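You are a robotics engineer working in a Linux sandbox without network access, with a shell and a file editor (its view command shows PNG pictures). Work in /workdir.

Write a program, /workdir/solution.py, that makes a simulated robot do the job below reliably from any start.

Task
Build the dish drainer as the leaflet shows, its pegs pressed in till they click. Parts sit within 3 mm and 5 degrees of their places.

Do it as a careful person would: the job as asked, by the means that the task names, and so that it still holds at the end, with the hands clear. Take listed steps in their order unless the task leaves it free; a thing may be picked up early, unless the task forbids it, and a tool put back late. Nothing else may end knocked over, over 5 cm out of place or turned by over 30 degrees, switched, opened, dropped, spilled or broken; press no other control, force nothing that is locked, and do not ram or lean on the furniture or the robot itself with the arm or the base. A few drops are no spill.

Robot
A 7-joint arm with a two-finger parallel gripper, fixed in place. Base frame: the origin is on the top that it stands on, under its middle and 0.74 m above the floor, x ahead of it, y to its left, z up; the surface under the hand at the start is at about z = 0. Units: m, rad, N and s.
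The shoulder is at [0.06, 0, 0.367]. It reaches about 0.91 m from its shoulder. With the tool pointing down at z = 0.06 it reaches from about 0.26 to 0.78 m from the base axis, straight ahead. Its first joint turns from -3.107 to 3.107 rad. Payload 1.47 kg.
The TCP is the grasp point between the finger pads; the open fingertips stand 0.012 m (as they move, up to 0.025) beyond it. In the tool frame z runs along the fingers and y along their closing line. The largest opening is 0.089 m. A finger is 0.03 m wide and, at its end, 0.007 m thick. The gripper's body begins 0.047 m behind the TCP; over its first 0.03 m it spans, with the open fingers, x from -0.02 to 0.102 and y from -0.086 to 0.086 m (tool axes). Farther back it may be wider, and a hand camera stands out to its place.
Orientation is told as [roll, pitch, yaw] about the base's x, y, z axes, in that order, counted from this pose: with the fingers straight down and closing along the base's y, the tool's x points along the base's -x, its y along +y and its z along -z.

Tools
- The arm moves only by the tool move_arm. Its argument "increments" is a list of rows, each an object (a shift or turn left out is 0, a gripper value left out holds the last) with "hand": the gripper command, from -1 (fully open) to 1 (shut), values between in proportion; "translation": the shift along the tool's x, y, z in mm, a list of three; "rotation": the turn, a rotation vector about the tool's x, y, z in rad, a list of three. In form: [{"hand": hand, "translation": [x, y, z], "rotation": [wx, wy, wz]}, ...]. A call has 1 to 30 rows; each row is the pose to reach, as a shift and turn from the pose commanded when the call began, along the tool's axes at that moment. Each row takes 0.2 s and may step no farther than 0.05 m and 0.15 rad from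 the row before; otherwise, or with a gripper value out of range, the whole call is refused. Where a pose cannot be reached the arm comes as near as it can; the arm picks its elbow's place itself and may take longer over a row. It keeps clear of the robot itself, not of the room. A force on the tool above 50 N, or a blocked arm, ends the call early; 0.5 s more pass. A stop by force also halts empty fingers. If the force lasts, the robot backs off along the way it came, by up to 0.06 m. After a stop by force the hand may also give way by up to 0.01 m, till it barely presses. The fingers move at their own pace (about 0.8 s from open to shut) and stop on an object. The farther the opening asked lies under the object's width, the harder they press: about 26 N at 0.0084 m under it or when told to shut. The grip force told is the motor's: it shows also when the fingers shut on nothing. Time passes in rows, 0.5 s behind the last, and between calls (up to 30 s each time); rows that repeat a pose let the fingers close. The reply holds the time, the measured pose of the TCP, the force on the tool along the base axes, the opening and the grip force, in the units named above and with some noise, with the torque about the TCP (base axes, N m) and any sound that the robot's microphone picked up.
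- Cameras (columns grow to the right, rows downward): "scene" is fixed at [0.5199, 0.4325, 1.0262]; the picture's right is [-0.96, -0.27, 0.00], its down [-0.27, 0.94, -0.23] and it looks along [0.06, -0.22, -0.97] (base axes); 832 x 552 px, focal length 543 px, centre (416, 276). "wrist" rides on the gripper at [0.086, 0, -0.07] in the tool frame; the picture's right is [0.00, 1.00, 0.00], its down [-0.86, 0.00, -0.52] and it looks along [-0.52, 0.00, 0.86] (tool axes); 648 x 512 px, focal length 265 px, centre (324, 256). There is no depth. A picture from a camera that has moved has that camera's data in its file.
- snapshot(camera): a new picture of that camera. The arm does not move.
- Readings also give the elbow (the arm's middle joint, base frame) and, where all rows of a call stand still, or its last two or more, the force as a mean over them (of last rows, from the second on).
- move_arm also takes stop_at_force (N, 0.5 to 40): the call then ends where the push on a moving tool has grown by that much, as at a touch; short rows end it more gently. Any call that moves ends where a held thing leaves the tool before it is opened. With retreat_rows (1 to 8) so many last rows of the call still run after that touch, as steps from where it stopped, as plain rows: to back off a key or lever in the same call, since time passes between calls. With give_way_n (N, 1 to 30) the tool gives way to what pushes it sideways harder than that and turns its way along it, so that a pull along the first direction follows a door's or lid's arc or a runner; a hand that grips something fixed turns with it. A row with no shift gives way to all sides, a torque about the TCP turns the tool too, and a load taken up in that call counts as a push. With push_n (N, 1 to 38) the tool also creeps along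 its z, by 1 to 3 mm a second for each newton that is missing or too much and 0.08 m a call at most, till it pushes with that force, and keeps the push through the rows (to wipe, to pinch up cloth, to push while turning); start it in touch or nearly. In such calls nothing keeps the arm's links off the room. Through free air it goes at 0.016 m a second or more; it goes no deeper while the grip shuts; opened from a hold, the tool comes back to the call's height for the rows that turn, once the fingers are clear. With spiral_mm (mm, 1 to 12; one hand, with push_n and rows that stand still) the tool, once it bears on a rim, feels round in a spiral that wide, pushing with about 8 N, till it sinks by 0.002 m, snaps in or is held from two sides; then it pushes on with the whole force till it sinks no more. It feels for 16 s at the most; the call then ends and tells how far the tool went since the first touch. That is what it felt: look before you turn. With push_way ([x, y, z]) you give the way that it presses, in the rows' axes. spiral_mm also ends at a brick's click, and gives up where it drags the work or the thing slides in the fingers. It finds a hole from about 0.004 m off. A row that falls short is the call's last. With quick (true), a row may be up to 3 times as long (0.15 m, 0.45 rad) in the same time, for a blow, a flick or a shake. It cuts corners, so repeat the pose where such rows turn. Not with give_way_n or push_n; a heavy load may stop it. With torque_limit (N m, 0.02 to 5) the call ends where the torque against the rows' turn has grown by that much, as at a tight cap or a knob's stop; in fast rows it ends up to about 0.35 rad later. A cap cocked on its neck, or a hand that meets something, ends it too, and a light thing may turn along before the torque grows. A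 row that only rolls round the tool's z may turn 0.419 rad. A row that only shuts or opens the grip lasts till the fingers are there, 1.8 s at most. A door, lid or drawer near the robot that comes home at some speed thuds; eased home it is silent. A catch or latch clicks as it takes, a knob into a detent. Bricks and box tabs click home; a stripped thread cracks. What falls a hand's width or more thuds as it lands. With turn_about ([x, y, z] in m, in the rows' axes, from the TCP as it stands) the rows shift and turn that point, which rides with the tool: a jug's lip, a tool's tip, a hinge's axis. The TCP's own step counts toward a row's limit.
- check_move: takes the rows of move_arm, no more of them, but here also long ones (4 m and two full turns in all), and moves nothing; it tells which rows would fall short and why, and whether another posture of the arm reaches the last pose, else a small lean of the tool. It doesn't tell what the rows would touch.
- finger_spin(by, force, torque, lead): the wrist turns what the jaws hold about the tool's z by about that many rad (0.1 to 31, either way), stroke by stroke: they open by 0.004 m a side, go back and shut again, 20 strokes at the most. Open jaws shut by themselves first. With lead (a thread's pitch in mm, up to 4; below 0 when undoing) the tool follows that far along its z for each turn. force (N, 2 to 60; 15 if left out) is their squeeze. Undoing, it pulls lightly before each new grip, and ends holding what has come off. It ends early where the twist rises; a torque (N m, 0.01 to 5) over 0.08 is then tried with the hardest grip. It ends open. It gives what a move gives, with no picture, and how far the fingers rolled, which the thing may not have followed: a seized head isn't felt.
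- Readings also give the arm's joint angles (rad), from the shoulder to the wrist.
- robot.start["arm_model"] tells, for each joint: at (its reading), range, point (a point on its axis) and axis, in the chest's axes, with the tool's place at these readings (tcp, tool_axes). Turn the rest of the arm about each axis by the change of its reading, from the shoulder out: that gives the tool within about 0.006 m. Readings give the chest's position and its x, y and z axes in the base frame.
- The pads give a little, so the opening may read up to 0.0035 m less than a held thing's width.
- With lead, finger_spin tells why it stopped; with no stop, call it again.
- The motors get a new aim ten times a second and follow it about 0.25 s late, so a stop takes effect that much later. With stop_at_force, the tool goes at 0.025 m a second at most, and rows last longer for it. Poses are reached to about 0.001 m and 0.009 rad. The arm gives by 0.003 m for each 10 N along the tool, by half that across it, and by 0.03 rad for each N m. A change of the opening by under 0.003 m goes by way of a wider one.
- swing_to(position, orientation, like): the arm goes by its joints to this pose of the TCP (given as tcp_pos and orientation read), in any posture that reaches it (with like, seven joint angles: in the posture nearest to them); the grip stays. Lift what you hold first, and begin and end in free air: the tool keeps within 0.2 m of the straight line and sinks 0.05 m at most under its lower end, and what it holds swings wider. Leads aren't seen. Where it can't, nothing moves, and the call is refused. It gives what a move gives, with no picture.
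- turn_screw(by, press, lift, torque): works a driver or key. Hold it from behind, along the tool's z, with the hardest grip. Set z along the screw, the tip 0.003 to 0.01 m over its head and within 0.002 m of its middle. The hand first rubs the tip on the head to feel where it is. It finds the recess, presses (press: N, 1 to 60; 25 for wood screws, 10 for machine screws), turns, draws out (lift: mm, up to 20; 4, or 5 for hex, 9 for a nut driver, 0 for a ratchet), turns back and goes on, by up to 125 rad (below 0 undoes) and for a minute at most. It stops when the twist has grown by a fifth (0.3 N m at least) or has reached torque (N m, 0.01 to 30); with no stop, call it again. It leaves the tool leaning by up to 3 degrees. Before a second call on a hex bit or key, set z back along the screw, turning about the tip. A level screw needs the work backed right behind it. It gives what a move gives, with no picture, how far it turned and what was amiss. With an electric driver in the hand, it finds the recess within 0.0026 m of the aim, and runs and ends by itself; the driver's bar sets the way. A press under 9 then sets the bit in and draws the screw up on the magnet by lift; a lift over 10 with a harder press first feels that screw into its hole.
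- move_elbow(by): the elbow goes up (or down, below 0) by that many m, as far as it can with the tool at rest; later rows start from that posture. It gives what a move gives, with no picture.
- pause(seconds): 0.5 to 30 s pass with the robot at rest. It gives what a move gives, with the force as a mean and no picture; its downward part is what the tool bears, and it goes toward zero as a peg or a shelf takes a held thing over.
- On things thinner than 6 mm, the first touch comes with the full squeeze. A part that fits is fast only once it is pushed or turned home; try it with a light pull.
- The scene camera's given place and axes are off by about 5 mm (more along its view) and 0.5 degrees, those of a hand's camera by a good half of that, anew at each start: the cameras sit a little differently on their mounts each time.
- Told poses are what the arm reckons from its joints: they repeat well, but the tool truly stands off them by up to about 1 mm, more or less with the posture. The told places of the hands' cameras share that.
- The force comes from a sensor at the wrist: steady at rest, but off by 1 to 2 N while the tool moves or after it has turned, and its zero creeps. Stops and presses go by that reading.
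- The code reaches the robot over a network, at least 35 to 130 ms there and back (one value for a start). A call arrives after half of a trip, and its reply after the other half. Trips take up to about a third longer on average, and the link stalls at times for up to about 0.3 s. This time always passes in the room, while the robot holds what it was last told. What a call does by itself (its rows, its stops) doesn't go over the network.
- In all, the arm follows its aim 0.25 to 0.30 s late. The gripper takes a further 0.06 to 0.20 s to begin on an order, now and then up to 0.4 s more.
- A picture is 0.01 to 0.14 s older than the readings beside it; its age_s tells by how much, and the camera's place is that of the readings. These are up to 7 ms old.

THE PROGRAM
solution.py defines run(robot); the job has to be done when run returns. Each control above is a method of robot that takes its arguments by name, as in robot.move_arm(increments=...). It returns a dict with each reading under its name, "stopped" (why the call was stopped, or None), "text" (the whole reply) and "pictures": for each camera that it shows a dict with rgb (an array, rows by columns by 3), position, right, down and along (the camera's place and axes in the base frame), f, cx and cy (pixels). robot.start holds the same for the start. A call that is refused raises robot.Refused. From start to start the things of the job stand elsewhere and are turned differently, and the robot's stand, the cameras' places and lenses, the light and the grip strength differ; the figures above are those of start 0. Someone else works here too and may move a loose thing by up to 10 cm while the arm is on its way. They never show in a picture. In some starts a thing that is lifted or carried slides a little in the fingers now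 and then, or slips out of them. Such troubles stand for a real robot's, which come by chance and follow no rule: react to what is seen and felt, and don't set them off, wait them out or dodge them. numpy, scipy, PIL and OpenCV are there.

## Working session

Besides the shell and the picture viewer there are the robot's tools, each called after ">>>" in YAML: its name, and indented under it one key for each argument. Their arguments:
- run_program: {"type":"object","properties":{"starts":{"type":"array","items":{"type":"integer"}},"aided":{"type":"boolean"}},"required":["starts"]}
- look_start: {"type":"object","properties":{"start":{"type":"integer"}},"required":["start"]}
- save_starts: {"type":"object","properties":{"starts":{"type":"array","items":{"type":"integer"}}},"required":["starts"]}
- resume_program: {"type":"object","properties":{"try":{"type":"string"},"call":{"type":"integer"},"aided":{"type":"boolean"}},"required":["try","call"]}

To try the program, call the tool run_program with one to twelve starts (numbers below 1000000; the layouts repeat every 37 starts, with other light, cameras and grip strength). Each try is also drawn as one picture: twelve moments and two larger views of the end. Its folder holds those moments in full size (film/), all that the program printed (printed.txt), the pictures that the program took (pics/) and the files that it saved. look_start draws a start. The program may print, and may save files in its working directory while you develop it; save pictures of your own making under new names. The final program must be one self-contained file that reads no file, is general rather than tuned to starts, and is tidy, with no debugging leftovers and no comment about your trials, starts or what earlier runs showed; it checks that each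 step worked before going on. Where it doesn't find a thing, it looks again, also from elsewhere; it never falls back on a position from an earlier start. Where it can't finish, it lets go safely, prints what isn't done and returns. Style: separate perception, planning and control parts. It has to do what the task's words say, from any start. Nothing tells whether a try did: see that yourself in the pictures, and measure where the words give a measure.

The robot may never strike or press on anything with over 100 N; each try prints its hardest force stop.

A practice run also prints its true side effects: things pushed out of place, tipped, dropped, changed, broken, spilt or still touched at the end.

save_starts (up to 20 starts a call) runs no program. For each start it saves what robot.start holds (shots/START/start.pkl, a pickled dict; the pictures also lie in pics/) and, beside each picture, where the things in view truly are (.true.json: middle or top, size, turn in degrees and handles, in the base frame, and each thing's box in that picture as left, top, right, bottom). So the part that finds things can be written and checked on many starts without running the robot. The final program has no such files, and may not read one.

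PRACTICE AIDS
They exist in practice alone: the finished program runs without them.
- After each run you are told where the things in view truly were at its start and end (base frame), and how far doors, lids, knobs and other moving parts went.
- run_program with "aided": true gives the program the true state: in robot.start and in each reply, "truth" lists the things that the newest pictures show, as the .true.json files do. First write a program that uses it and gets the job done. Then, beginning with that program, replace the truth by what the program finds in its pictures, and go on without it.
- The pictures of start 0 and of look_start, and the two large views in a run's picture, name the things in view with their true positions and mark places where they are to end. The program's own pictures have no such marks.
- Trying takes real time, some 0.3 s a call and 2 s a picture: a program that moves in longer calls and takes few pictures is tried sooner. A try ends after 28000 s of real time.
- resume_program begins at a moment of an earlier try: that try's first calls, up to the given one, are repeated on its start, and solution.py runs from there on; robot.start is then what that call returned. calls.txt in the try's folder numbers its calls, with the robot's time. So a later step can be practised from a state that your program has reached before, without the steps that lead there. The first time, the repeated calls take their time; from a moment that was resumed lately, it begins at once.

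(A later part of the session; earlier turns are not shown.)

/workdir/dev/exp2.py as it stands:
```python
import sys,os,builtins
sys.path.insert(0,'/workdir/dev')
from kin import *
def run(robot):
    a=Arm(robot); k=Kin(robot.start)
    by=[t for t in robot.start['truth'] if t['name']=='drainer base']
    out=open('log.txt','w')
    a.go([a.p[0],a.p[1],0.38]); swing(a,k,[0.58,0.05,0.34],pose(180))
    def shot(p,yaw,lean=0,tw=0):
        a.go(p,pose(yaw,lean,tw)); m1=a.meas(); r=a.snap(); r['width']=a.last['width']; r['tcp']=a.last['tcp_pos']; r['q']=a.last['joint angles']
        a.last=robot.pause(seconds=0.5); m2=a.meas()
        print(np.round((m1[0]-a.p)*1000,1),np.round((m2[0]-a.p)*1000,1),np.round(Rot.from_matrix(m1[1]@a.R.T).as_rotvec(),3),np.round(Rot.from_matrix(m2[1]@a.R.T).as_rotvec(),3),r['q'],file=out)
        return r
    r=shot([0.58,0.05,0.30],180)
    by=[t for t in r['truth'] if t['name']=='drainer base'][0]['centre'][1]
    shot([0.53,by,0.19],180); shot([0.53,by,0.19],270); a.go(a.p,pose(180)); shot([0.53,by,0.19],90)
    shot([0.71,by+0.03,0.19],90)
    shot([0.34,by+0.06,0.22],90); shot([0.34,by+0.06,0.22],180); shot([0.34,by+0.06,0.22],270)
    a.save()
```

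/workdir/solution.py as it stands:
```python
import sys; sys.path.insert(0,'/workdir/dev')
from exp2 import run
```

```bash
cd /workdir; cat src/28_scene.py src/40_plan.py
```

```text
def refit(body, views, others, leeway, random, spread=1.5):
    """Fits a body that may be some way off its guess, and tells how well it then matches."""
    changes = random.normal(size=(600, 6)) @ leeway.T * spread
    rotations = turn(changes[:, 3:]) @ body.pose[:3, :3]
    places = body.middle + changes[:, :3] + rotations @ (body.shape.spots[0] - body.shape.middle)
    guesses = Guesses(body.shape, places, rotations)
    guesses = guesses.leaders(guesses.scores(views, 120), 3, 4 * MM)
    trials = [Body(body.shape, body.pose)] + [guesses.body(i) for i in range(len(guesses.places))]
    scores = []
    for trial in trials:
        fit(trial, views, others, leeway, 5)
        scores.append(likeness(trial, views, others))
    best = int(np.argmax(scores + np.eye(len(trials))[0] * 0.02))
    body.pose = trials[best].pose
    return scores[best]


def lookalikes(body):
    """Poses that share most of their edges with this one."""
    half_turn = frame(rotation=turn(Z * math.pi))
    changes = {RAIL: [frame(X * side * 34 * MM) for side in (-1, 1)],
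               FIN: [frame(Y * y * MM) @ flip for y in (-20, -9, 0, 9, 20) for flip in (np.eye(4), half_turn)]}
    return [Body(body.shape, body.pose @ change) for change in changes.get(body.shape, [])]


class Scene:
    """All that the robot knows of the work place."""

    SURE, LIKELY = 0.5, 0.36
    LOOSE = freedom(3, 4)

    def __init__(self):
        self.mount = Mount()
        self.random = np.random.default_rng(0)
        self.base = None
        self.parts, self.holders = [], []
        self.clutter = np.zeros((0, 3))

    @property
    def level(self):
        """The height of the board under the base."""
        return self.base.pose[2, 3] - BASE_THICKNESS * MM

    def others(self, body=None):
        return [other for other in [self.base, *self.parts, *self.holders] if other is not body]

    def obstacles(self, body=None):
        return np.concatenate([other.skin() for other in self.others(body)] + [self.clutter])

    def seat_pose(self, seat):
        return self.base.pose @ seat.pose

    def sits_in(self, part, seat, shift=2.2 * MM, angle=3.5 * DEG):
        off, tilt = misfit(part, self.seat_pose(seat))
        return part.shape is seat.shape and np.linalg.norm(off) < shift and tilt < angle

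    def open_seats(self, shape):
        return [seat for seat in SEATS if seat.shape is shape and not any(self.sits_in(p, seat) for p in self.parts)]

    def loose_parts(self, shape):
        return [part for part in self.parts if part.shape is shape and not any(self.sits_in(part, s) for s in SEATS)]

    def missing(self, shape):
        return STEPS[shape] - sum(part.shape is shape for part in self.parts)

    def find_base(self, views):
        guesses = shortlist(resting_guesses(BASE, np.eye(3), BOARD_THICKNESS, views, []), views, 6)
        bodies = [guesses.body(i) for i in range(len(guesses.places))]
        for body in bodies:
            fit(body, views, [], freedom((10, 10, 5), (0, 0, 5)), 12)
        bodies += [Body(BASE, body.pose @ frame(rotation=turn(Z * math.pi))) for body in bodies]
        scores = [likeness(body, views, []) for body in bodies]
        if scores and max(scores) > self.SURE:
            self.base = bodies[int(np.argmax(scores))]
        return self.base is not None

    def calibrate(self, views):
        """Fits the base and the camera's mount together, to views from several sides."""
        for reach in (14, 3):
            fit(self.base, views, self.others(self.base), freedom((5, 5, 5), (0, 0, 2)), reach, self.mount)
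        return likeness(self.base, views, self.others(self.base)) > self.SURE

    def follow_base(self, views, held=None):
        """Refits the base to fresh views; what is seated on it goes along."""
        before = self.base.pose
        seated = [part for part in self.parts if any(self.sits_in(part, seat) for seat in SEATS) and part is not held]
        fit(self.base, views, self.others(self.base), freedom((1, 1, 0.6), (0, 0, 0.2)), 4)
        for part in seated:
            part.pose = self.base.pose @ inverse(before) @ part.pose
        return likeness(self.base, views, self.others(self.base))

    def recheck(self, views):
        """Refits the known parts to fresh views and forgets those that are no longer there."""
        for part in list(self.parts):
            fit(part, views, self.others(part), self.LOOSE, 4)
            if likeness(part, views, self.others(part)) < self.LIKELY:
                self.parts.remove(part)

    def _adopt(self, guesses, views, threshold):
        """Takes the best matches among the guesses as parts, those in front before those they hide."""
        shape = guesses.shape
        guesses = shortlist(guesses, views, self.missing(shape) * 2 + 3).polished(views, self.random)
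        bodies, found = [guesses.body(i) for i in range(len(guesses.places))], []
        while bodies and self.missing(shape):
            known = self.others()
            for body in bodies:
                if not found or np.linalg.norm(body.middle - found[-1].middle) < 0.06:
                    fit(body, views, known, self.LOOSE, 5)
            bodies = [body for body in bodies if not any(body.overlaps(other) for other in self.parts)]
            scores = [likeness(body, views, known) for body in bodies]
            if not bodies or max(scores) < threshold:
                break
            found.append(bodies.pop(int(np.argmax(scores))))
            self.parts.append(found[-1])
        for part in found:
            known = self.others(part)
            trials = [Body(shape, part.pose)] + lookalikes(part)
            for trial in trials:
                fit(trial, views, known, self.LOOSE, 4)
            part.pose = max(trials, key=lambda trial: likeness(trial, views, known)).pose

    def find_parts(self, views, shapes, thorough):
        """Searches for missing parts: upright on the board first, then however they may lie."""
        table, top = self.level - BOARD_THICKNESS, self.base.pose[2, 3]
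        for shape in shapes:
            ways = [(rest, level) for rest in shape.rests for level in (self.level, table, top)]
            for rest, level in ways if thorough else ways[:1]:
                if self.missing(shape):
                    self._adopt(resting_guesses(shape, rest, level, views, self.others()), views, self.SURE)

    def note_holders(self):
        """Fins and pegs that stand upright on the board stand in holders, which stay when they go."""
        for part in self.parts:
            if part.shape in HOLDERS and part.pose[2, 2] > 0.98 and part.skin()[:, 2].min() < self.level + 5 * MM:
                self.holders.append(Body(HOLDERS[part.shape], part.pose))


# ======================================================================================
# Planning
# ======================================================================================


def tool_pose(position, yaw, lean=0 * Z):
    """The tool turned about the vertical by yaw, then leaned by a level rotation vector."""
    return frame(position, turn(lean) @ turn(Z * yaw) @ FINGERS_DOWN)


def backed_off(pose, distance):
    return shifted(pose, -distance * pose[:3, 2])


class Kinematics:
    """The arm's joints, to tell which tool poses it reaches at ease with its elbow up."""

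    ELBOW_RANGE = (0.62, 3.0)
    LIMIT_MARGIN = 0.25

    def __init__(self, start):
        model, chest = start["arm_model"], frame(start["chest position"], np.array(start["chest axes"]).T)
        self.at = np.array(model["at"])
        self.low, self.high = np.array(model["range"]).T + np.array([[1], [-1]]) * self.LIMIT_MARGIN
        self.low[3], self.high[3] = self.ELBOW_RANGE
        self.points = apply(chest, model["point"])
        self.axes = unit(np.array(model["axis"]) @ chest[:3, :3].T)
        self.tool = chest @ frame(model["tcp"], Rotation.from_matrix(np.array(model["tool_axes"]).T).as_matrix())
        self.shoulder = self.points[1]

    def forward(self, joints):
        rotation, origin = np.tile(np.eye(3), (len(joints), 1, 1)), np.zeros((len(joints), 3))
        points, axes = [], []
        for point, axis, angles in zip(self.points, self.axes, (joints - self.at).T):
            points.append(rotation @ point + origin)
            axes.append(rotation @ axis)
            rotation = rotation @ turn(np.outer(angles, axis))
            origin = points[-1] - rotation @ point
        return rotation @ self.tool[:3, 3] + origin, rotation @ self.tool[:3, :3], np.stack(points, 1), np.stack(axes, 1)

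    def heading(self, position):
        return math.atan2(position[1] - self.shoulder[1], position[0] - self.shoulder[0])

    def yaw_and_lean(self, pose):
        """Splits a tool pose's rotation; the yaw runs over the last joint's range without a jump."""
        lean, heading = turn_between(-Z, pose[:3, 2]), self.heading(pose[:3, 3])
        level = lean.T @ pose[:3, :3] @ FINGERS_DOWN
        return heading + (math.atan2(level[1, 0], level[0, 0]) - heading) % (2 * math.pi), rotvec_of(lean)

    def solve(self, poses):
        """Joint angles for tool poses, whether each is reached, and where the joints then are."""
        poses = np.array(poses)
        headings = np.array([self.heading(pose[:3, 3]) for pose in poses])
        joints = np.tile([0, 0.3, 0, 1.9, 0, 0.9, math.pi], (len(poses), 1))
        joints[:, 0] = headings
        joints[:, 6] += headings - [self.yaw_and_lean(pose)[0] for pose in poses]
        for step in range(30):
            place, rotation, points, axes = self.forward(joints)
            error = np.hstack([poses[:, :3, 3] - place, 0.3 * rotvec_of(poses[:, :3, :3] @ rotation.transpose(0, 2, 1))])
            reached = np.linalg.norm(error, axis=1) < 0.7 * MM
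            if reached.all():
                break
            slopes = np.concatenate([np.cross(axes, place[:, None] - points), 0.3 * axes], axis=2)
            eager = slopes * np.array([1, 1, 0.3, 1, 1, 1, 1])[:, None]
            change = (eager @ np.linalg.solve(slopes.transpose(0, 2, 1) @ eager + 1e-4 * np.eye(6), error[..., None]))[..., 0]
            change /= np.maximum(1, np.abs(change).max(axis=1, keepdims=True) / 0.4)
            joints = np.clip(joints + change, self.low, self.high)
        return joints, reached, points

    def between(self, start, end, step, angle):
        """Poses from start (left out) to end, no farther apart than a step and an angle."""
        (yaw_a, lean_a), (yaw_b, lean_b) = self.yaw_and_lean(start), self.yaw_and_lean(end)
        shift = end[:3, 3] - start[:3, 3]
        swing = abs(yaw_b - yaw_a) + np.linalg.norm(lean_b - lean_a)
        count = max(1, math.ceil(max(np.linalg.norm(shift) / step, swing / angle)))
        return [tool_pose(start[:3, 3] + s * shift, yaw_a + s * (yaw_b - yaw_a), lean_a + s * (lean_b - lean_a))
                for s in np.arange(1, count + 1) / count]

    def within_reach(self, pose):
        """The pose, moved level towards or away from the shoulder if the arm needs that."""
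        outward = unit((pose[:3, 3] - self.shoulder) * [1, 1, 0])
        options = [shifted(pose, outward * 0.01 * k) for k in sorted(range(-15, 16), key=abs)]
        return options[int(np.argmax(self.solve(options)[1]))]


class Grasp:
    """A way to hold a part: the tool's pose in the part's frame, once the pads have squared it up.

    depth is how far the fingertips pass into the part's outline; cant is the angle by which the
    pads may be askew as they close, where the arm can't reach the square pose.
    """

    def __init__(self, tip, approach, closing, width, depth, cost, cant=0.0, room=8 * MM):
        axes = np.column_stack([np.cross(closing, approach), closing, approach])
        self.hold = frame(tip - approach * fingertip_reach(width), axes)
        self.entry = turned(self.hold, turn(axes[:, 0] * cant), tip - approach * depth / 2)
        self.width, self.depth, self.cost, self.cant = width, depth, cost, cant
        self.opening = min(FULL_OPENING, width / math.cos(cant) + depth * math.tan(abs(cant)) + 2 * room)


def signed(*values):
    return sorted({sign * value for value in values for sign in (-1, 1)})


def rail_grasps():
    for x, pitch, depth, cant, room, side in itertools.product(
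            signed(0, 17, 34, 51), signed(0, 15, 30), (22, 16, 11), signed(0, 7, 13, 19), (8, 4), (-1, 1)):
        approach = turn(Y * pitch * DEG) @ -Z
        tip = np.array([x, 0, 28 - depth + 12 * abs(approach[0])]) * MM
        cost = abs(x) / 40 + (22 - depth) / 8 + abs(cant) / 8 + (8 - room) / 5
        yield Grasp(tip, approach, side * Y, 22 * MM, depth * MM, cost, cant * DEG, room * MM)


def fin_grasps():
    rim = FIN.skin[FIN.skin[:, 0] > 0]
    for y, pitch, cant, side in itertools.product(
            signed(0, 20), signed(0, 25, 45, 65), signed(0, 4, 8, 12, 16, 20, 23, 26, 29, 32, 36), (-1, 1)):
        approach, middle = turn(X * pitch * DEG) @ -Z, np.array([0, y, 35]) * MM
        ahead = (rim - middle) @ approach
        edge = ahead[np.abs((rim - middle) @ np.cross(X, approach)) < 4 * MM].min()
        for depth in (30, 21, 15) if abs(cant) < 5 else (21, 15) if abs(cant) < 13 else (15,):
            cost = abs(y) / 20 + (30 - depth) / 12 + abs(cant) / 5
            yield Grasp(middle + approach * (edge + depth * MM), approach, side * X, 6 * MM, depth * MM, cost, cant * DEG, 5.5 * MM)


def round_grasps(width, holds, room):
    """Grasps across a round part: each hold is a height on its axis, an overshoot and a cost."""
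    for (height, overshoot, cost), pitch, spin, side in itertools.product(
            holds, (0, 12, 22, 32, 45, 60, 75), range(0, 360, 15), (-1, 1)):
        if pitch or side > 0:
            closing = turn(Z * spin * DEG) @ Y
            approach = turn(closing * pitch * DEG) @ -Z
            tip = Z * height * MM + approach * overshoot * MM
            yield Grasp(tip, approach, side * closing, width, (overshoot + 22) * MM, cost, room=room)


GRASPS = {RAIL: list(rail_grasps()), FIN: list(fin_grasps()),
          POT: list(round_grasps(58 * MM, [(74, 22, 0), (82, 18, 0.4), (58, 18, 0.6)], 12 * MM)),
          PEG: list(round_grasps(15.6 * MM, [(82, 22, 0), (82, 12, 0.7), (82, 3, 1.4), (82, -4, 2.5), (82, -7, 3)], 8 * MM))}


def gap(boxes, pose, points, far=0.03):
    """The least distance of the points from boxes at a pose, up to far."""
    local = apply(inverse(pose), points)
    local = local[((local > boxes[:, 0].min(axis=0) - far) & (local < boxes[:, 1].max(axis=0) + far)).all(axis=1)]
    return min(far, box_distance(boxes, local).min()) if len(local) else far


class Planner:
    """Chooses grasps and paths that the arm reaches and that touch nothing."""

    HOVER = 18 * MM
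    TRAVEL_GAP = 10 * MM
    WORK_GAP = 2 * MM

    def __init__(self, kinematics, scene):
        self.kinematics, self.scene = kinematics, scene

    def hand_gap(self, pose, opening, points, floor, far=0.03):
        fingers, body = np.array(finger_boxes(opening)), np.array(HOUSING + WRIST)
        lowest = apply(pose, box_corners([*fingers, *body]))[:, 2].min()
        return min(gap(fingers, pose, points, far), gap(body, pose, points, far) - 2 * MM, lowest - floor + 1 * MM)

    def strain(self, pose):
        """What a tool pose costs: for its lean, and for the last joint's turn from its middle."""
        yaw, lean = self.kinematics.yaw_and_lean(pose)
        spin = abs(yaw - self.kinematics.heading(pose[:3, 3]) - math.pi)
        return (np.linalg.norm(lean) / (22 * DEG)) ** 1.5 + 0.1 * spin + 2 * max(0, spin - 2.2)

    def reaches(self, groups):
        """For each list of tool poses, whether the arm reaches them all."""
        reached = self.kinematics.solve([pose for group in groups for pose in group])[1]
        return reached.reshape(len(groups), -1).all(axis=1)

    def workable(self, options, points, floor, own=None, batch=40):
        """Of (cost, tool pose, grasp, opening) options, yields the clear and reachable ones, cheapest first."""
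        options = sorted(options, key=lambda option: option[0])
        for first in range(0, len(options), batch):
            clear = []
            for cost, pose, grasp, opening in options[first:first + batch]:
                hover = backed_off(pose, grasp.depth + self.HOVER)
                room = self.hand_gap(pose, opening, points, -1, 0.012)
                if room > self.WORK_GAP and self.hand_gap(pose, grasp.width, points[:0], floor) > self.WORK_GAP \
                        and self.hand_gap(hover, opening, points, floor, 0.012) > self.WORK_GAP \
                        and (own is None or gap(np.array(HOUSING), pose, own, 0.01) > 6 * MM):
                    clear.append((cost + (0.012 - room) / 0.008, pose, grasp, [pose, hover, shifted(pose, 0.035 * Z)]))
            if clear:
                reached = self.reaches([option[3] for option in clear])
                yield from (option[:3] for option in sorted(itertools.compress(clear, reached), key=lambda option: option[0]))

    def near(self, place, part):
        points = self.scene.obstacles(part)
        return points[np.linalg.norm(points - place, axis=1) < 0.38]

    def placings(self, part, grasp, goal, points):
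        """Workable ways to leave a part at a goal with a grasp: their cost and the tool's pose."""
        spins = range(0, 360, 360 // part.shape.symmetry if part.shape.symmetry != ROUND else 15)
        tools = [goal @ frame(rotation=turn(Z * spin * DEG)) @ grasp.hold for spin in spins]
        options = [(self.strain(tool), tool, grasp, release_opening(grasp)) for tool in tools if tool[2, 2] < -0.3]
        return self.workable(options, points, self.scene.level)

    def pick_and_place(self, part, goal, shunned=()):
        """The cheapest grasp that can both take the part and leave it at the goal, and that pose."""
        pose = part.pose
        if part.shape.symmetry == ROUND:
            upright = frame(rotation=turn(Z * math.atan2(pose[1, 2], pose[0, 2])) if pose[2, 2] < 0.998 else np.eye(3))
            part.pose = pose = nearest_twin(part.shape, pose, frame(rotation=turn_between(Z, pose[:3, 2])) @ upright)
        options = []
        for grasp in GRASPS[part.shape]:
            tool = pose @ grasp.entry
            if tool[2, 2] < -0.3:
                later = (math.acos(-grasp.hold[2, 2]) / (22 * DEG)) ** 1.5
                shun = sum(1.5 for other in shunned if np.abs(other - tool).max() < 0.02)
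                options.append((grasp.cost + self.strain(tool) + later + shun, tool, grasp, grasp.opening))
        here, there = self.near(part.middle, part), self.near(goal[:3, 3], part)
        floor = min(self.scene.level, part.skin()[:, 2].min())
        found = []
        for cost, _, grasp in itertools.islice(self.workable(options, here, floor, part.skin()), 150):
            if found and cost > min(option[0] for option in found):
                break
            for more, tool, _ in itertools.islice(self.placings(part, grasp, goal, there), 1):
                later = (math.acos(-grasp.hold[2, 2]) / (22 * DEG)) ** 1.5
                found.append((cost + more - later, grasp, tool @ inverse(grasp.hold)))
            if len(found) > 5:
                break
        return min(found, key=lambda option: option[0])[1:] if found else None

    def route(self, start, goal, opening, held=None):
        """Corners of the lowest path to the goal that keeps the hand and what it holds clear."""
        points = self.scene.obstacles(held)
        grip = inverse(start) @ held.pose if held else None

        def room(pose):
            hand = self.hand_gap(pose, opening, points, self.scene.level - BOARD_THICKNESS, 0.015)
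            if not held:
                return hand
            lowest = apply(pose @ grip, held.shape.skin)[:, 2].min()
            return min(hand, gap(held.shape.boxes, pose @ grip, points, 0.015), lowest - self.scene.level)

        ends = [(pose[:3, 3], room(pose)) for pose in (start, goal)]
        middle = tool_pose(self.scene.base.middle, math.pi)
        for stops in ([start, goal], [start, middle, goal]):
            for height in max(start[2, 3], goal[2, 3]) + np.arange(0, 0.2, 0.012):
                corners = [self.kinematics.within_reach(shifted(pose, (height - pose[2, 3]) * Z)) for pose in stops]
                path = [pose for a, b in zip([start] + corners, corners + [goal])
                        for pose in self.kinematics.between(a, b, 0.012, 0.08)]
                needs = [min([self.TRAVEL_GAP] + [at_end - 1.5 * MM + 0.15 * np.linalg.norm((pose[:3, 3] - end)[:2])
                                                  for end, at_end in ends]) for pose in path]
                if all(room(pose) > need for pose, need in zip(path, needs)) and self.reaches([path[1:-1:3] or path]).all():
                    return corners + [goal]
        raise Trouble("no clear path")


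def release_opening(grasp):
    return grasp.width + 12 * MM
```

```bash
cd /workdir; cat src/60_control.py src/80_job.py; cat dev/hooks.py dev/build.py dev/py; cat dev/dv.py
```

```text
# ======================================================================================
# Control
# ======================================================================================


class Trouble(Exception):
    """A step didn't go as planned; the robot has to look afresh before it goes on."""


class Arm:
    """Moves the tool through poses in the base frame, and watches for stops and lost parts."""

    def __init__(self, robot, kinematics):
        self.robot, self.kinematics = robot, kinematics
        self.reply = robot.start
        self.command = -1.0
        self.grasp = None
        self.clicked = False

    @property
    def pose(self):
        return frame(self.reply["tcp_pos"], Rotation.from_euler("xyz", self.reply["orientation"]).as_matrix() @ FINGERS_DOWN)

    @property
    def opening(self):
        return self.reply["width"]

    def _send(self, poses, **options):
        """One call through these poses; rows count from where the tool truly is."""
        back = inverse(self.pose)
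        rows = [{"hand": self.command, "translation": ((back @ pose)[:3, 3] / MM).tolist(),
                 "rotation": rotvec_of((back @ pose)[:3, :3]).tolist()} for pose in poses]
        self._note(self.robot.move_arm(increments=rows, **options))

    def _note(self, reply):
        self.reply = reply
        self.clicked |= any(line.startswith("heard") and ("snap" in line or "click" in line)
                            for line in reply["text"].splitlines())
        if self.grasp and ("left the tool" in reply["text"] or self.opening < self.grasp.width - 3.5 * MM):
            self.grasp = None
            raise Trouble("the part slipped out of the fingers")

    def set_opening(self, opening):
        self.command = float(np.clip(1 - 2 * opening / FULL_OPENING, -1, 1))

    def move(self, *corners, step=0.04):
        """Goes through free air, with a short halt at each corner so that it isn't cut."""
        poses, last = [], self.pose
        for corner in corners:
            if poses and np.abs(corner - last).max() < 1e-4:
                continue
            poses += poses[-1:] + self.kinematics.between(last, corner, step, 0.13)
            last = corner
        for first in range(0, len(poses), 30):
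            batch = poses[first:first + 30]
            self._send(batch)
            if self.reply["stopped"] or np.linalg.norm(self.pose[:3, 3] - batch[-1][:3, 3]) > 8 * MM:
                raise Trouble("the arm fell short of its aim")

    def settle(self, pose):
        """Takes out what a longer move leaves over."""
        for _ in range(2):
            off = inverse(self.pose) @ pose
            if np.linalg.norm(off[:3, 3]) > 0.5 * MM or np.linalg.norm(rotvec_of(off[:3, :3])) > 0.006:
                self.move(pose, step=0.01)

    def feel(self, pose, force, **options):
        """Goes slowly to a pose, or as far as it can without pushing harder; tells whether it got there."""
        poses = self.kinematics.between(self.pose, pose, 0.005, 0.03)
        for first in range(0, len(poses), 30):
            self._send(poses[first:first + 30], stop_at_force=force, **options)
            if self.reply["stopped"]:
                return False
        return True

    def press(self, direction, force, spiral=None):
        """Pushes with a force till the part sinks no more, if need be feeling round for the way in."""
        options = {"spiral_mm": spiral} if spiral else {}
        self._send([self.pose] * 8, push_n=force, push_way=(self.pose[:3, :3].T @ direction).tolist(), **options)

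    def close(self, grasp):
        self.command = 1.0
        self._send([self.pose])
        if not grasp.width - 3 * MM < self.opening < grasp.width + 3 * MM + grasp.depth * math.tan(abs(grasp.cant)):
            raise Trouble("the fingers didn't close on the part")
        self.grasp = grasp

    def open(self, opening):
        self.grasp = None
        self.set_opening(opening)
        self._send([self.pose])

    def swing(self, pose):
        """Goes to a pose high in free air by the joints, which puts the elbow up."""
        joints = self.kinematics.solve([pose])[0][0]
        orientation = Rotation.from_matrix(pose[:3, :3] @ FINGERS_DOWN).as_euler("xyz")
        self._note(self.robot.swing_to(position=pose[:3, 3].tolist(), orientation=orientation.tolist(), like=joints.tolist()))

    def look(self, mount):
        picture = self.robot.snapshot(camera="wrist")["pictures"]["wrist"]
        return View(picture, self.pose, self.opening, mount)


class Builder:
    """Does the job: looks, takes one part after another to its seat, and checks each."""

    SAFE_HEIGHT = 0.38
    FIRST_LOOKS = [(0.58, 0.05), (0.45, 0.25), (0.45, -0.2), (0.42, 0.0), (0.68, 0.2), (0.66, -0.2)]
    # Viewpoints: the tool's offset from the base in m, its yaw, and its lean about x and y in degrees.
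    SURVEY = [((0.22, 0.02, 0.19), 180, (0, -14)), ((0.21, 0.03, 0.17), 90, (0, -8)), ((0.0, -0.01, 0.17), 90, (-26, 0)),
              ((-0.17, 0.02, 0.22), 90, (0, 0)), ((-0.19, 0.03, 0.22), 180, (0, 0)), ((-0.17, 0.11, 0.22), 270, (0, 0)),
              ((0.02, 0.05, 0.17), 270, (26, 0)), ((0.02, 0.0, 0.18), 180, (0, 0))]
    INSPECTION = [((0.05, 0.0, 0.17), 90, (0, 0)), ((0.06, 0.02, 0.17), 180, (0, 0)), ((-0.04, 0.06, 0.17), 270, (0, 0))]

    def __init__(self, robot):
        kinematics = Kinematics(robot.start)
        self.arm, self.scene = Arm(robot, kinematics), Scene()
        self.planner = Planner(kinematics, self.scene)
        self.shunned = []

    # ---- looking

    def look(self):
        return self.arm.look(self.scene.mount)

    def travel(self, goal, held=None):
        opening = self.arm.opening if held else max(self.arm.opening, (1 - self.arm.command) / 2 * FULL_OPENING)
        grip = inverse(self.arm.pose) @ held.pose if held else None
        self.arm.move(*self.planner.route(self.arm.pose, goal, opening, held), step=0.03 if held else 0.045)
        if held:
            held.pose = self.arm.pose @ grip

    def look_from(self, viewpoints):
        views = []
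        self.arm.set_opening(FULL_OPENING)
        for offset, yaw, lean in viewpoints:
            pose = tool_pose(self.scene.base.middle + offset, yaw * DEG, np.array([*lean, 0]) * DEG)
            self.travel(self.planner.kinematics.within_reach(pose))
            views.append(self.look())
        return views

    def first_survey(self):
        self.arm.move(shifted(self.arm.pose, max(0, self.SAFE_HEIGHT - self.arm.pose[2, 3]) * Z))
        views = []
        for place in self.FIRST_LOOKS:
            self.arm.swing(self.planner.kinematics.within_reach(tool_pose((*place, self.SAFE_HEIGHT - 0.04), math.pi)))
            views.append(self.look())
            if self.scene.find_base(views[-1:]):
                break
        else:
            raise Trouble("the base was not found")
        views += self.look_from(self.SURVEY)
        if not self.scene.calibrate(views):
            raise Trouble("the base could not be measured")
        for thorough in (False, True):
            self.scene.find_parts(views, (PEG, POT, FIN, RAIL), thorough)
        self.scene.note_holders()

    def survey_again(self):
        views = self.look_from(self.SURVEY)
        self.scene.follow_base(views)
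        self.scene.recheck(views)
        for thorough in (False, True):
            self.scene.find_parts(views, (PEG, POT, FIN, RAIL), thorough)

    def inspect(self):
        views = self.look_from(self.INSPECTION)
        self.scene.follow_base(views)
        for part in self.scene.parts:
            if any(self.scene.sits_in(part, seat, 0.02, 0.3) for seat in SEATS):
                fit(part, views, self.scene.others(part), Scene.LOOSE, 4)
                if likeness(part, views, self.scene.others(part)) < Scene.LIKELY:
                    raise Trouble(f"a {part.shape.name} is no longer in its seat")

    # ---- handling one part

    def take(self, part, grasp):
        """Looks at the part from close by, grips it and lifts it clear of its holder."""
        arm, scene = self.arm, self.scene
        arm.set_opening(grasp.opening)
        self.travel(backed_off(part.pose @ grasp.entry, grasp.depth + Planner.HOVER))
        before = Body(part.shape, part.pose)
        score = refit(part, [self.look()], scene.others(part), freedom((2, 2, 0.7), (0.7, 0.7, 1.5)), scene.random)
        part.pose = nearest_twin(part.shape, part.pose, before.pose)
        if score < Scene.LIKELY or np.linalg.norm(part.middle - before.middle) > 8 * MM:
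            raise Trouble(f"the {part.shape.name} is not where it was")
        target = part.pose @ grasp.entry
        self.shunned.append(target)
        arm.settle(backed_off(target, grasp.depth + 6 * MM))
        if not arm.feel(target, 10):
            raise Trouble(f"the fingers met something on their way to the {part.shape.name}")
        arm.close(grasp)
        grip = inverse(grasp.hold)
        arm.feel(shifted(arm.pose, 0.028 * Z), 35)
        part.pose = arm.pose @ grip
        self.shunned.pop()

    def measure_in_hand(self, part):
        views = [self.look()]
        leeway = freedom((3, 0.6, 4), (0.8, 5, 0.8), self.arm.pose[:3, :3])
        if refit(part, views, self.scene.others(part), leeway, self.scene.random) < Scene.LIKELY:
            raise Trouble(f"the {part.shape.name} can't be made out in the hand")
        return views

    def insert(self, part, seat, goal):
        """Lines the held part up over its seat and feels it in; tells whether it went all the way."""
        arm, scene = self.arm, self.scene
        up = scene.base.pose[:3, 2]

        def tool_at(height):
            pose = nearest_twin(part.shape, scene.seat_pose(seat), goal)
            return shifted(pose, height * up) @ inverse(part.pose) @ arm.pose

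        def height():
            return (arm.pose @ grip)[2, 3] - scene.seat_pose(seat)[2, 3]

        self.travel(tool_at(seat.entry + 14 * MM), part)
        scene.follow_base(self.measure_in_hand(part), part)
        grip, seated = inverse(arm.pose) @ part.pose, tool_at(0)
        arm.settle(shifted(seated, (seat.entry + 4 * MM) * up))
        arm.feel(shifted(seated, -1 * MM * up), 8)
        if height() > 1.5 * MM:
            arm.press(-up, 25 if part.shape is PEG else 12, 4 if height() > seat.entry - 5 * MM else None)
        part.pose = arm.pose @ grip
        return height() < 2.5 * MM

    def let_go(self, part, grasp):
        self.arm.open(release_opening(grasp))
        self.arm.move(backed_off(self.arm.pose, grasp.depth + Planner.HOVER), step=0.02)

    def seat_part(self, part, seat, grasp, goal):
        self.take(part, grasp)
        for _ in range(3):
            if self.insert(part, seat, goal):
                break
            grip = inverse(self.arm.pose) @ part.pose
            self.arm.feel(shifted(self.arm.pose, (seat.entry + 8 * MM) * Z), 35)
            part.pose = self.arm.pose @ grip
        self.let_go(part, grasp)
        views = [self.look()]
        self.scene.follow_base(views, part)
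        part.pose = nearest_twin(part.shape, self.scene.seat_pose(seat), part.pose)
        score = refit(part, views, self.scene.others(part), freedom((0.7, 0.7, 3), 1.5), self.scene.random)
        if score < Scene.LIKELY or not self.scene.sits_in(part, seat):
            raise Trouble(f"the {part.shape.name} is not seated")

    # ---- the steps of the leaflet

    def next_move(self, shape):
        """Seats the handiest loose part, in the open seat that is farthest from it."""
        scene = self.scene
        for part in sorted(scene.loose_parts(shape), key=lambda part: np.linalg.norm(part.middle - scene.base.middle)):
            for seat in sorted(scene.open_seats(shape), key=lambda seat: -np.linalg.norm(scene.seat_pose(seat)[:3, 3] - part.middle)):
                plan = self.planner.pick_and_place(part, scene.seat_pose(seat), self.shunned)
                if plan:
                    return self.seat_part(part, seat, *plan)
        raise Trouble(f"no {shape.name} can be taken")

    def back_away(self):
        self.arm.open(min(FULL_OPENING, self.arm.opening + 12 * MM))
        self.arm.feel(backed_off(self.arm.pose, 0.04), 25)

    def do_step(self, shape):
        troubles = 0
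        while troubles < 5:
            try:
                if troubles:
                    self.back_away()
                    self.survey_again()
                while self.scene.open_seats(shape):
                    self.next_move(shape)
                self.inspect()
                if not self.scene.open_seats(shape):
                    return
            except Trouble as trouble:
                print(f"{shape.name}s: {trouble}")
            troubles += 1

    def build(self):
        self.first_survey()
        for shape in STEPS:
            self.do_step(shape)


def run(robot):
    Builder(robot).build()
# ---------------------------------------------------------------- development hooks
import sys as _sys, time as _time, pickle as _pickle, traceback as _tb, builtins as _bi
_L=open('log.txt','w'); _T0=_time.process_time(); _S={'truth':[],'n':0,'t':0,'calls':0}
_NM={'rail':'slotted rail','fin':'plate fin','pot':'cutlery pot','peg':'cup peg','base':'drainer base'}
def _log(*a): _bi.print('%5.1f c%d cpu%3.0f'%(_S['t'],_S['calls'],_time.process_time()-_T0),*a,file=_L,flush=True)
def print(*a): _log('PRINT',*a); _bi.print(*a)
def _p(T): return '%s %s'%(np.round(T[:3,3]*1000,1).tolist(),np.round(rotvec_of(T[:3,:3])/DEG,1).tolist())
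def _err(b):
    c=[t for t in _S['truth'] if t['name']==_NM.get(b.shape.name)]
    if not c: return ''
    t=min(c,key=lambda t:np.linalg.norm(b.middle-t['centre']))
    return 'err %s tilt %.1f/%s'%(np.round((b.middle-t['centre'])*1000,1).tolist(),math.degrees(math.acos(min(1,b.pose[2,2]))),t['tilt'])
class _Robot:
    def __init__(s,r): s.r=r; s.start=r.start; s.Refused=r.Refused
    def __getattr__(s,n):
        def f(**k):
            r=getattr(s.r,n)(**k); _S['calls']+=1
            if r.get('truth'): _S['truth']=r['truth']
            if 't' in r and r['t'] is not None: _S['t']=r['t']
            if n=='snapshot': _S['n']+=1; _S['pic']=r['pictures']
            elif n!='check_move':
                ex=[l[:110] for l in r['text'].split('\n') if not l.startswith(('t:','tcp_pos','orient','ft_','wrist_t','width','gripper_f','joint','elbow','chest','mean'))]
                _log('   .',n[:5],len(k.get('increments',[])),{a:b for a,b in k.items() if a in('stop_at_force','push_n','spiral_mm','give_way_n')} or '',r['tcp_pos'],'F',r['ft_force'],'w',r['width'],r['gripper_force'],'q',[round(x,2) for x in r['joint angles'][2:]],*ex)
            return r
        return f
_views=[]
def _wrap(owner,name,after,before=None):
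    f=owner[name] if isinstance(owner,dict) else getattr(owner,name)
    def g(*a,**k):
        if before: before(*a,**k)
        r=f(*a,**k)
        if after: after(r,*a,**k)
        return r
    if isinstance(owner,dict): owner[name]=g
    else: setattr(owner,name,g)
def _onlook(v,arm,m):
    v.n=len(_views); _views.append(dict(pic=_S['pic']['wrist'],tool=v.tool,w=arm.opening,truth=_S['truth'],call=_S['calls']))
_wrap(Arm,'look',_onlook)
_events=[]
def _state(sc): return dict(mount=sc.mount.error,bodies=[(b.shape.name,b.pose) for b in sc.others() if b is not None],clutter=sc.clutter)
def _pre_refit(b,views,others,*a,**k): _S['pre']=b.pose
def _onrefit(r,b,views,others,leeway,*a,**k):
    d=inverse(_S['pre'])@b.pose
    _events.append(('refit',[v.n for v in views],b.shape.name,_S['pre'],b.pose,[(o.shape.name,o.pose) for o in others],views[0].mount.error,leeway))
    _log('REFIT e%d'%(len(_events)-1),_sys._getframe(2).f_code.co_name,b.shape.name,'%.2f'%r,'d',np.round((b.middle-apply(_S['pre'],b.shape.middle))*1000,1).tolist(),np.round(rotvec_of(d[:3,:3])/DEG,1).tolist(),_err(b))
_wrap(globals(),'refit',_onrefit,_pre_refit)
_wrap(Scene,'follow_base',lambda r,s,*a,**k:_log('base %.2f'%r,_p(s.base.pose)))
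_wrap(Scene,'calibrate',lambda r,s,*a:_log('CALIB',r,_p(s.base.pose),'mount',_p(s.mount.error)))
def _onfind(r,s,views,*a,**k):
    _events.append(('find',[v.n for v in views],_state(s)))
    _log('FOUND e%d'%(len(_events)-1),{sh.name:s.missing(sh) for sh in STEPS if s.missing(sh)})
    key=[(id(b),b.pose.tobytes()) for b in s.parts]
    if key!=_S.get('key'):
        al={(t['name'],tuple(t['centre'])):t for v in views for t in _views[v.n]['truth']}; keep=_S['truth']; _S['truth']=list(al.values())
        for b in s.parts: _log('     ',b.shape.name,'%.2f'%likeness(b,views,s.others(b)),np.round(b.middle*1000).tolist(),_err(b))
        _S['truth']=keep
    _S['key']=key
_wrap(Scene,'find_parts',_onfind)
def _onplan(r,pl,part,goal,*a,**k):
    _events.append(('plan',_state(pl.scene),part.shape.name,part.pose,goal))
    if not r: return _log('NOPLAN e%d'%(len(_events)-1),part.shape.name,_p(part.pose))
    g=r[0]; yl=lambda T:(lambda y,l:(round(y/DEG),np.round(l[:2]/DEG).tolist()))(*pl.kinematics.yaw_and_lean(T))
    _log('PLAN e%d'%(len(_events)-1),part.shape.name,np.round(part.middle*1000).tolist(),'hold',np.round(g.hold[:3,3]*1000).tolist(),'depth %.0f cant %.0f open %.0f'%(g.depth/MM,g.cant/DEG,g.opening/MM),'pick',yl(part.pose@g.entry),'place',yl(r[1]@g.hold))
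_wrap(Planner,'pick_and_place',_onplan)
def _oninspect(r,b):
    out=[]
    for s in SEATS:
        for p in b.scene.parts:
            if b.scene.sits_in(p,s,0.02,0.3):
                o,a=misfit(p,b.scene.seat_pose(s)); out.append('%s%s/%.1f'%(p.shape.name,np.round(o*1000,1).tolist(),a/DEG))
    _log('INSPECT',*out)
_wrap(Builder,'inspect',_oninspect)
_wrap(Builder,'insert',lambda r,b,p,s,*a,**k:_log('INSERT',r,np.round(misfit(p,b.scene.seat_pose(s))[0]*1000,1).tolist(),'clicked',b.arm.clicked))
_run=run
def run(robot):
    try: _run(_Robot(robot))
    except Exception: _log(_tb.format_exc()); _bi.print(_tb.format_exc()[-600:])
    finally: _log('END'); _pickle.dump((_views,_events,{k:v for k,v in robot.start.items() if k!='pictures'}),open('dump.pkl','wb'))
import glob,sys
def source(): return ''.join(open(f).read() for f in sorted(glob.glob('/workdir/src/*.py'))).rstrip()+'\n'
if __name__=='__main__':
    s=source(); open('/workdir/dev/sol.py','w').write(s)
    if len(sys.argv)>1:
        open('/workdir/solution.py','w').write(s if sys.argv[1]=='final' else s+'\n\n'+open('/workdir/dev/'+sys.argv[1]).read())
#!/bin/bash
PYTHONPATH=/workdir/dev:$PYTHONPATH OMP_NUM_THREADS=1 OPENBLAS_NUM_THREADS=1 exec python3 "$@"
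import sys,pickle,glob,time,json,os
sys.path.insert(0,'/workdir/dev')
import build; open('/workdir/dev/sol.py','w').write(build.source())
import sol
from sol import *
from PIL import Image
np.set_printoptions(precision=4,suppress=True,linewidth=170)
_s=pickle.load(open('/workdir/shots/0/start.pkl','rb'))
def campose(p): return frame(p['position'],Rotation.from_matrix(np.column_stack([p[k] for k in ('right','down','along')])).as_matrix())
CAM=inverse(frame(_s['tcp_pos'],Rotation.from_euler('xyz',_s['orientation']).as_matrix()@FINGERS_DOWN))@campose(_s['pictures']['wrist'])
def mkview(p,mount,w=0.0888):
    v=View(p,campose(p)@inverse(CAM),w,mount); v.raw=p['rgb']; return v
def draw(view,bodies,others=None,k=2,mask=False,crop=None):
    im=cv2.resize(view.raw if hasattr(view,'raw') else view.rgb.astype(np.uint8),None,fx=k,fy=k,interpolation=cv2.INTER_CUBIC)
    if mask:
        m=cv2.resize(view.free.reshape(view.rgb.shape[:2]).astype(np.uint8),None,fx=k,fy=k,interpolation=0); im[m==0]=im[m==0]*0.7+[0,0,70]
    for b in bodies:
        if b.shape.edges is None: continue
        t=Trace(b,view,[o for o in (bodies if others is None else others) if o is not b],3)
        ok=(t.weights*np.exp(-0.5*(t.offsets/0.9)**2)).max(axis=1) if len(t.index) else []
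        for p,o in zip(t.pixels,ok):
            q=((p+0.5)*k-0.5)*16; cv2.circle(im,(int(q[0]),int(q[1])),20,(0,255,0) if o>0.5 else (255,0,0),-1,cv2.LINE_AA,4)
    if crop: im=im[crop[1]*k:crop[3]*k,crop[0]*k:crop[2]*k]
    return im
def sheet(ims,cols=2,f='/tmp/a.jpg'):
    h=max(i.shape[0] for i in ims); w=max(i.shape[1] for i in ims)
    M=np.zeros((h*((len(ims)+cols-1)//cols),w*cols,3),np.uint8)
    for n,i in enumerate(ims): M[n//cols*h:n//cols*h+i.shape[0],n%cols*w:n%cols*w+i.shape[1]]=i
    Image.fromarray(M).save(f,quality=90)
def show(T): return '%s %s'%(np.round(T[:3,3]*1000,2),np.round(rotvec_of(T[:3,:3])/DEG,2))
def nominal(by):
    B=[Body(BASE,frame((0.53,by,0.023)))]
    B+=[Body(RAIL,frame((x,by,0.008),turn(Z*90*DEG))) for x in (0.33,0.272)]
    B+=[Body(FIN,frame((0.734+0.034*k,by+0.015,0.017))) for k in range(5)]
    B+=[Body(POT,frame((0.198,by-0.025,0.008)))]
    B+=[Body(PEG,frame((0.43-0.058*k,by+0.152,0.008))) for k in range(5)]
    return B
def dimfit(make,p0,poses,views,others,blurs=(3,2,1.3,0.8,0.8),sig=3,boxes=None):
    """make(p)->edges array; fits p (mm) with bodies fixed at poses"""
    p=np.array(p0,float)
    def body(p,T):
        s=Shape.__new__(Shape); s.edges=make(p); s.boxes=boxes if boxes is not None else np.array([box((900,901),(0,1),(0,1))]); s.middle=np.zeros(3); return Body(s,T)
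    for blur in blurs:
        N=np.eye(len(p))/sig**2; r=-(p-p0)/sig**2; sup=np.zeros(2)
        for T in poses:
            b=body(p,T); oth=[o for o in others if np.abs(o.pose-T).max()>1e-9]
            bs=[body(p+1e-4*e,T) for e in np.eye(len(p))]
            for v in views:
                t=Trace(b,v,oth,math.ceil(2.5*blur))
                if not len(t.index): continue
                miss,w,_,_=t.equations(blur); sup+=t.support()
                eye=apply(inverse(T),v.pose[:3,3])
                J=np.array([((v.project(apply(T,outline_samples(x.shape,eye)[0][t.index]))[0]-t.pixels)*t.normals).sum(1)/1e-4 for x in bs]).T
                N+=(J.T*w)@J; r-=(J.T*w)@miss
        p=p+np.linalg.solve(N,r)
    return np.round(p,2),round(sup[0]/sup[1],2)
def jointmount(B,V,m,n=4):
    for blur in (2,1.3,0.8,0.8)[:n]:
        N=np.eye(6)*1e3; r=np.zeros(6)
        for b in B:
            for v in V:
                t=Trace(b,v,[o for o in B if o is not b],math.ceil(2.5*blur))
                miss,w,_,J=t.equations(blur); N+=(J.T*w)@J; r-=(J.T*w)@miss
        d=np.linalg.solve(N,r); m.error=m.error@frame(d[:3],turn(d[3:]))
def survey(s,run='008'):
    S=pickle.load(open(f'/workdir/runs/{run}_start{s}/shots.pkl','rb')); m=Mount()
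    V=[mkview(x[2]['pictures']['wrist'],m) for x in S]
    T={}
    for x in S:
        for t in x[2]['truth']: T[(t['name'],tuple(t['centre']))]=t
    return V,m,list(T.values())
```

View /workdir/start0/pics/000_scene.png

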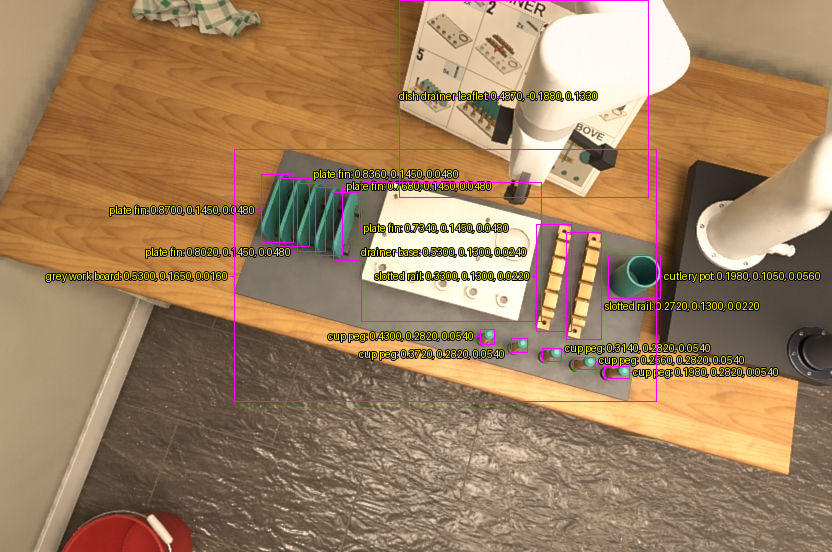

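```bash
cd /workdir/dev && ./py build.py hooks.py && wc -l ../solution.py
```

```text
1457 ../solution.py
```

>>> run_program:
  starts: [0]
  aided: true

```text
start 0: the program ran to its end; ended at 921 s after 520 calls; force stops 0; side effects: none; picture: runs/009_start0/film.png
truly, at the start (base frame, m): slotted rail middle [0.33, 0.13, 0.022], turned -90.0 degrees; slotted rail middle [0.272, 0.13, 0.022], turned -90.0 degrees; plate fin middle [0.87, 0.145, 0.048], turned -180.0 degrees; plate fin middle [0.836, 0.145, 0.048], turned -180.0 degrees; plate fin middle [0.802, 0.145, 0.048], turned -180.0 degrees; plate fin middle [0.768, 0.145, 0.048], turned -180.0 degrees; plate fin middle [0.734, 0.145, 0.048], turned -180.0 degrees; cutlery pot middle [0.198, 0.105, 0.056], turned -180.0 degrees; cup peg middle [0.43, 0.282, 0.054], turned -180.0 degrees; cup peg middle [0.372, 0.282, 0.054], turned -180.0 degrees; cup peg middle [0.314, 0.282, 0.054], turned -180.0 degrees; cup peg middle [0.256, 0.282, 0.054], turned -180.0 degrees; cup peg middle [0.198, 0.282, 0.054], turned -180.0 degrees; drainer base middle [0.53, 0.13, 0.024], turned -180.0 degrees; grey work board middle [0.53, 0.165, 0.016], turned -180.0 degrees; dish drainer leaflet middle [0.487, -0.188, 0.133], turned 167.0 degrees
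truly, at the end (base frame, m): slotted rail middle [0.57, 0.059, 0.037], turned 180.0 degrees; slotted rail middle [0.57, 0.139, 0.037], turned -180.0 degrees; plate fin middle [0.638, 0.099, 0.066], turned 180.0 degrees; plate fin middle [0.604, 0.098, 0.066], turned 180.0 degrees; plate fin middle [0.57, 0.098, 0.066], turned 180.0 degrees; plate fin middle [0.536, 0.099, 0.066], turned 180.0 degrees; plate fin middle [0.502, 0.099, 0.066], turned 180.0 degrees; cutlery pot middle [0.421, 0.091, 0.071], turned -180.0 degrees; cup peg middle [0.7, 0.208, 0.03], turned 68.0 degrees; cup peg middle [0.415, 0.205, 0.069], turned 165.0 degrees; cup peg middle [0.314, 0.282, 0.054], turned -180.0 degrees; cup peg middle [0.256, 0.282, 0.054], turned -180.0 degrees; cup peg middle [0.198, 0.282, 0.054], turned -180.0 degrees; drainer base middle [0.53, 0.13, 0.024], turned -180.0 degrees; grey work board middle [0.53, 0.165, 0.016], turned -180.0 degrees; dish drainer leaflet middle [0.462, -0.223, 0.133], turned 178.0 degrees
rails: the part slipped out of the fingers
fins: the fin is not seated
fins: the fin is not seated
fins: the fin is not seated
fins: a fin is no longer in its seat
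fins: a fin is no longer in its seat
pots: a fin is no longer in its seat
pots: a fin is no longer in its seat
pots: a fin is no longer in its seat
pots: a fin is no longer in its seat
pots: a fin is no longer in its seat
pegs: the arm fell short of its aim
pegs: the arm fell short of its aim
pegs: the arm fell short of its aim
pegs: the arm fell short of its aim
pegs: the arm fell short of its aim
```

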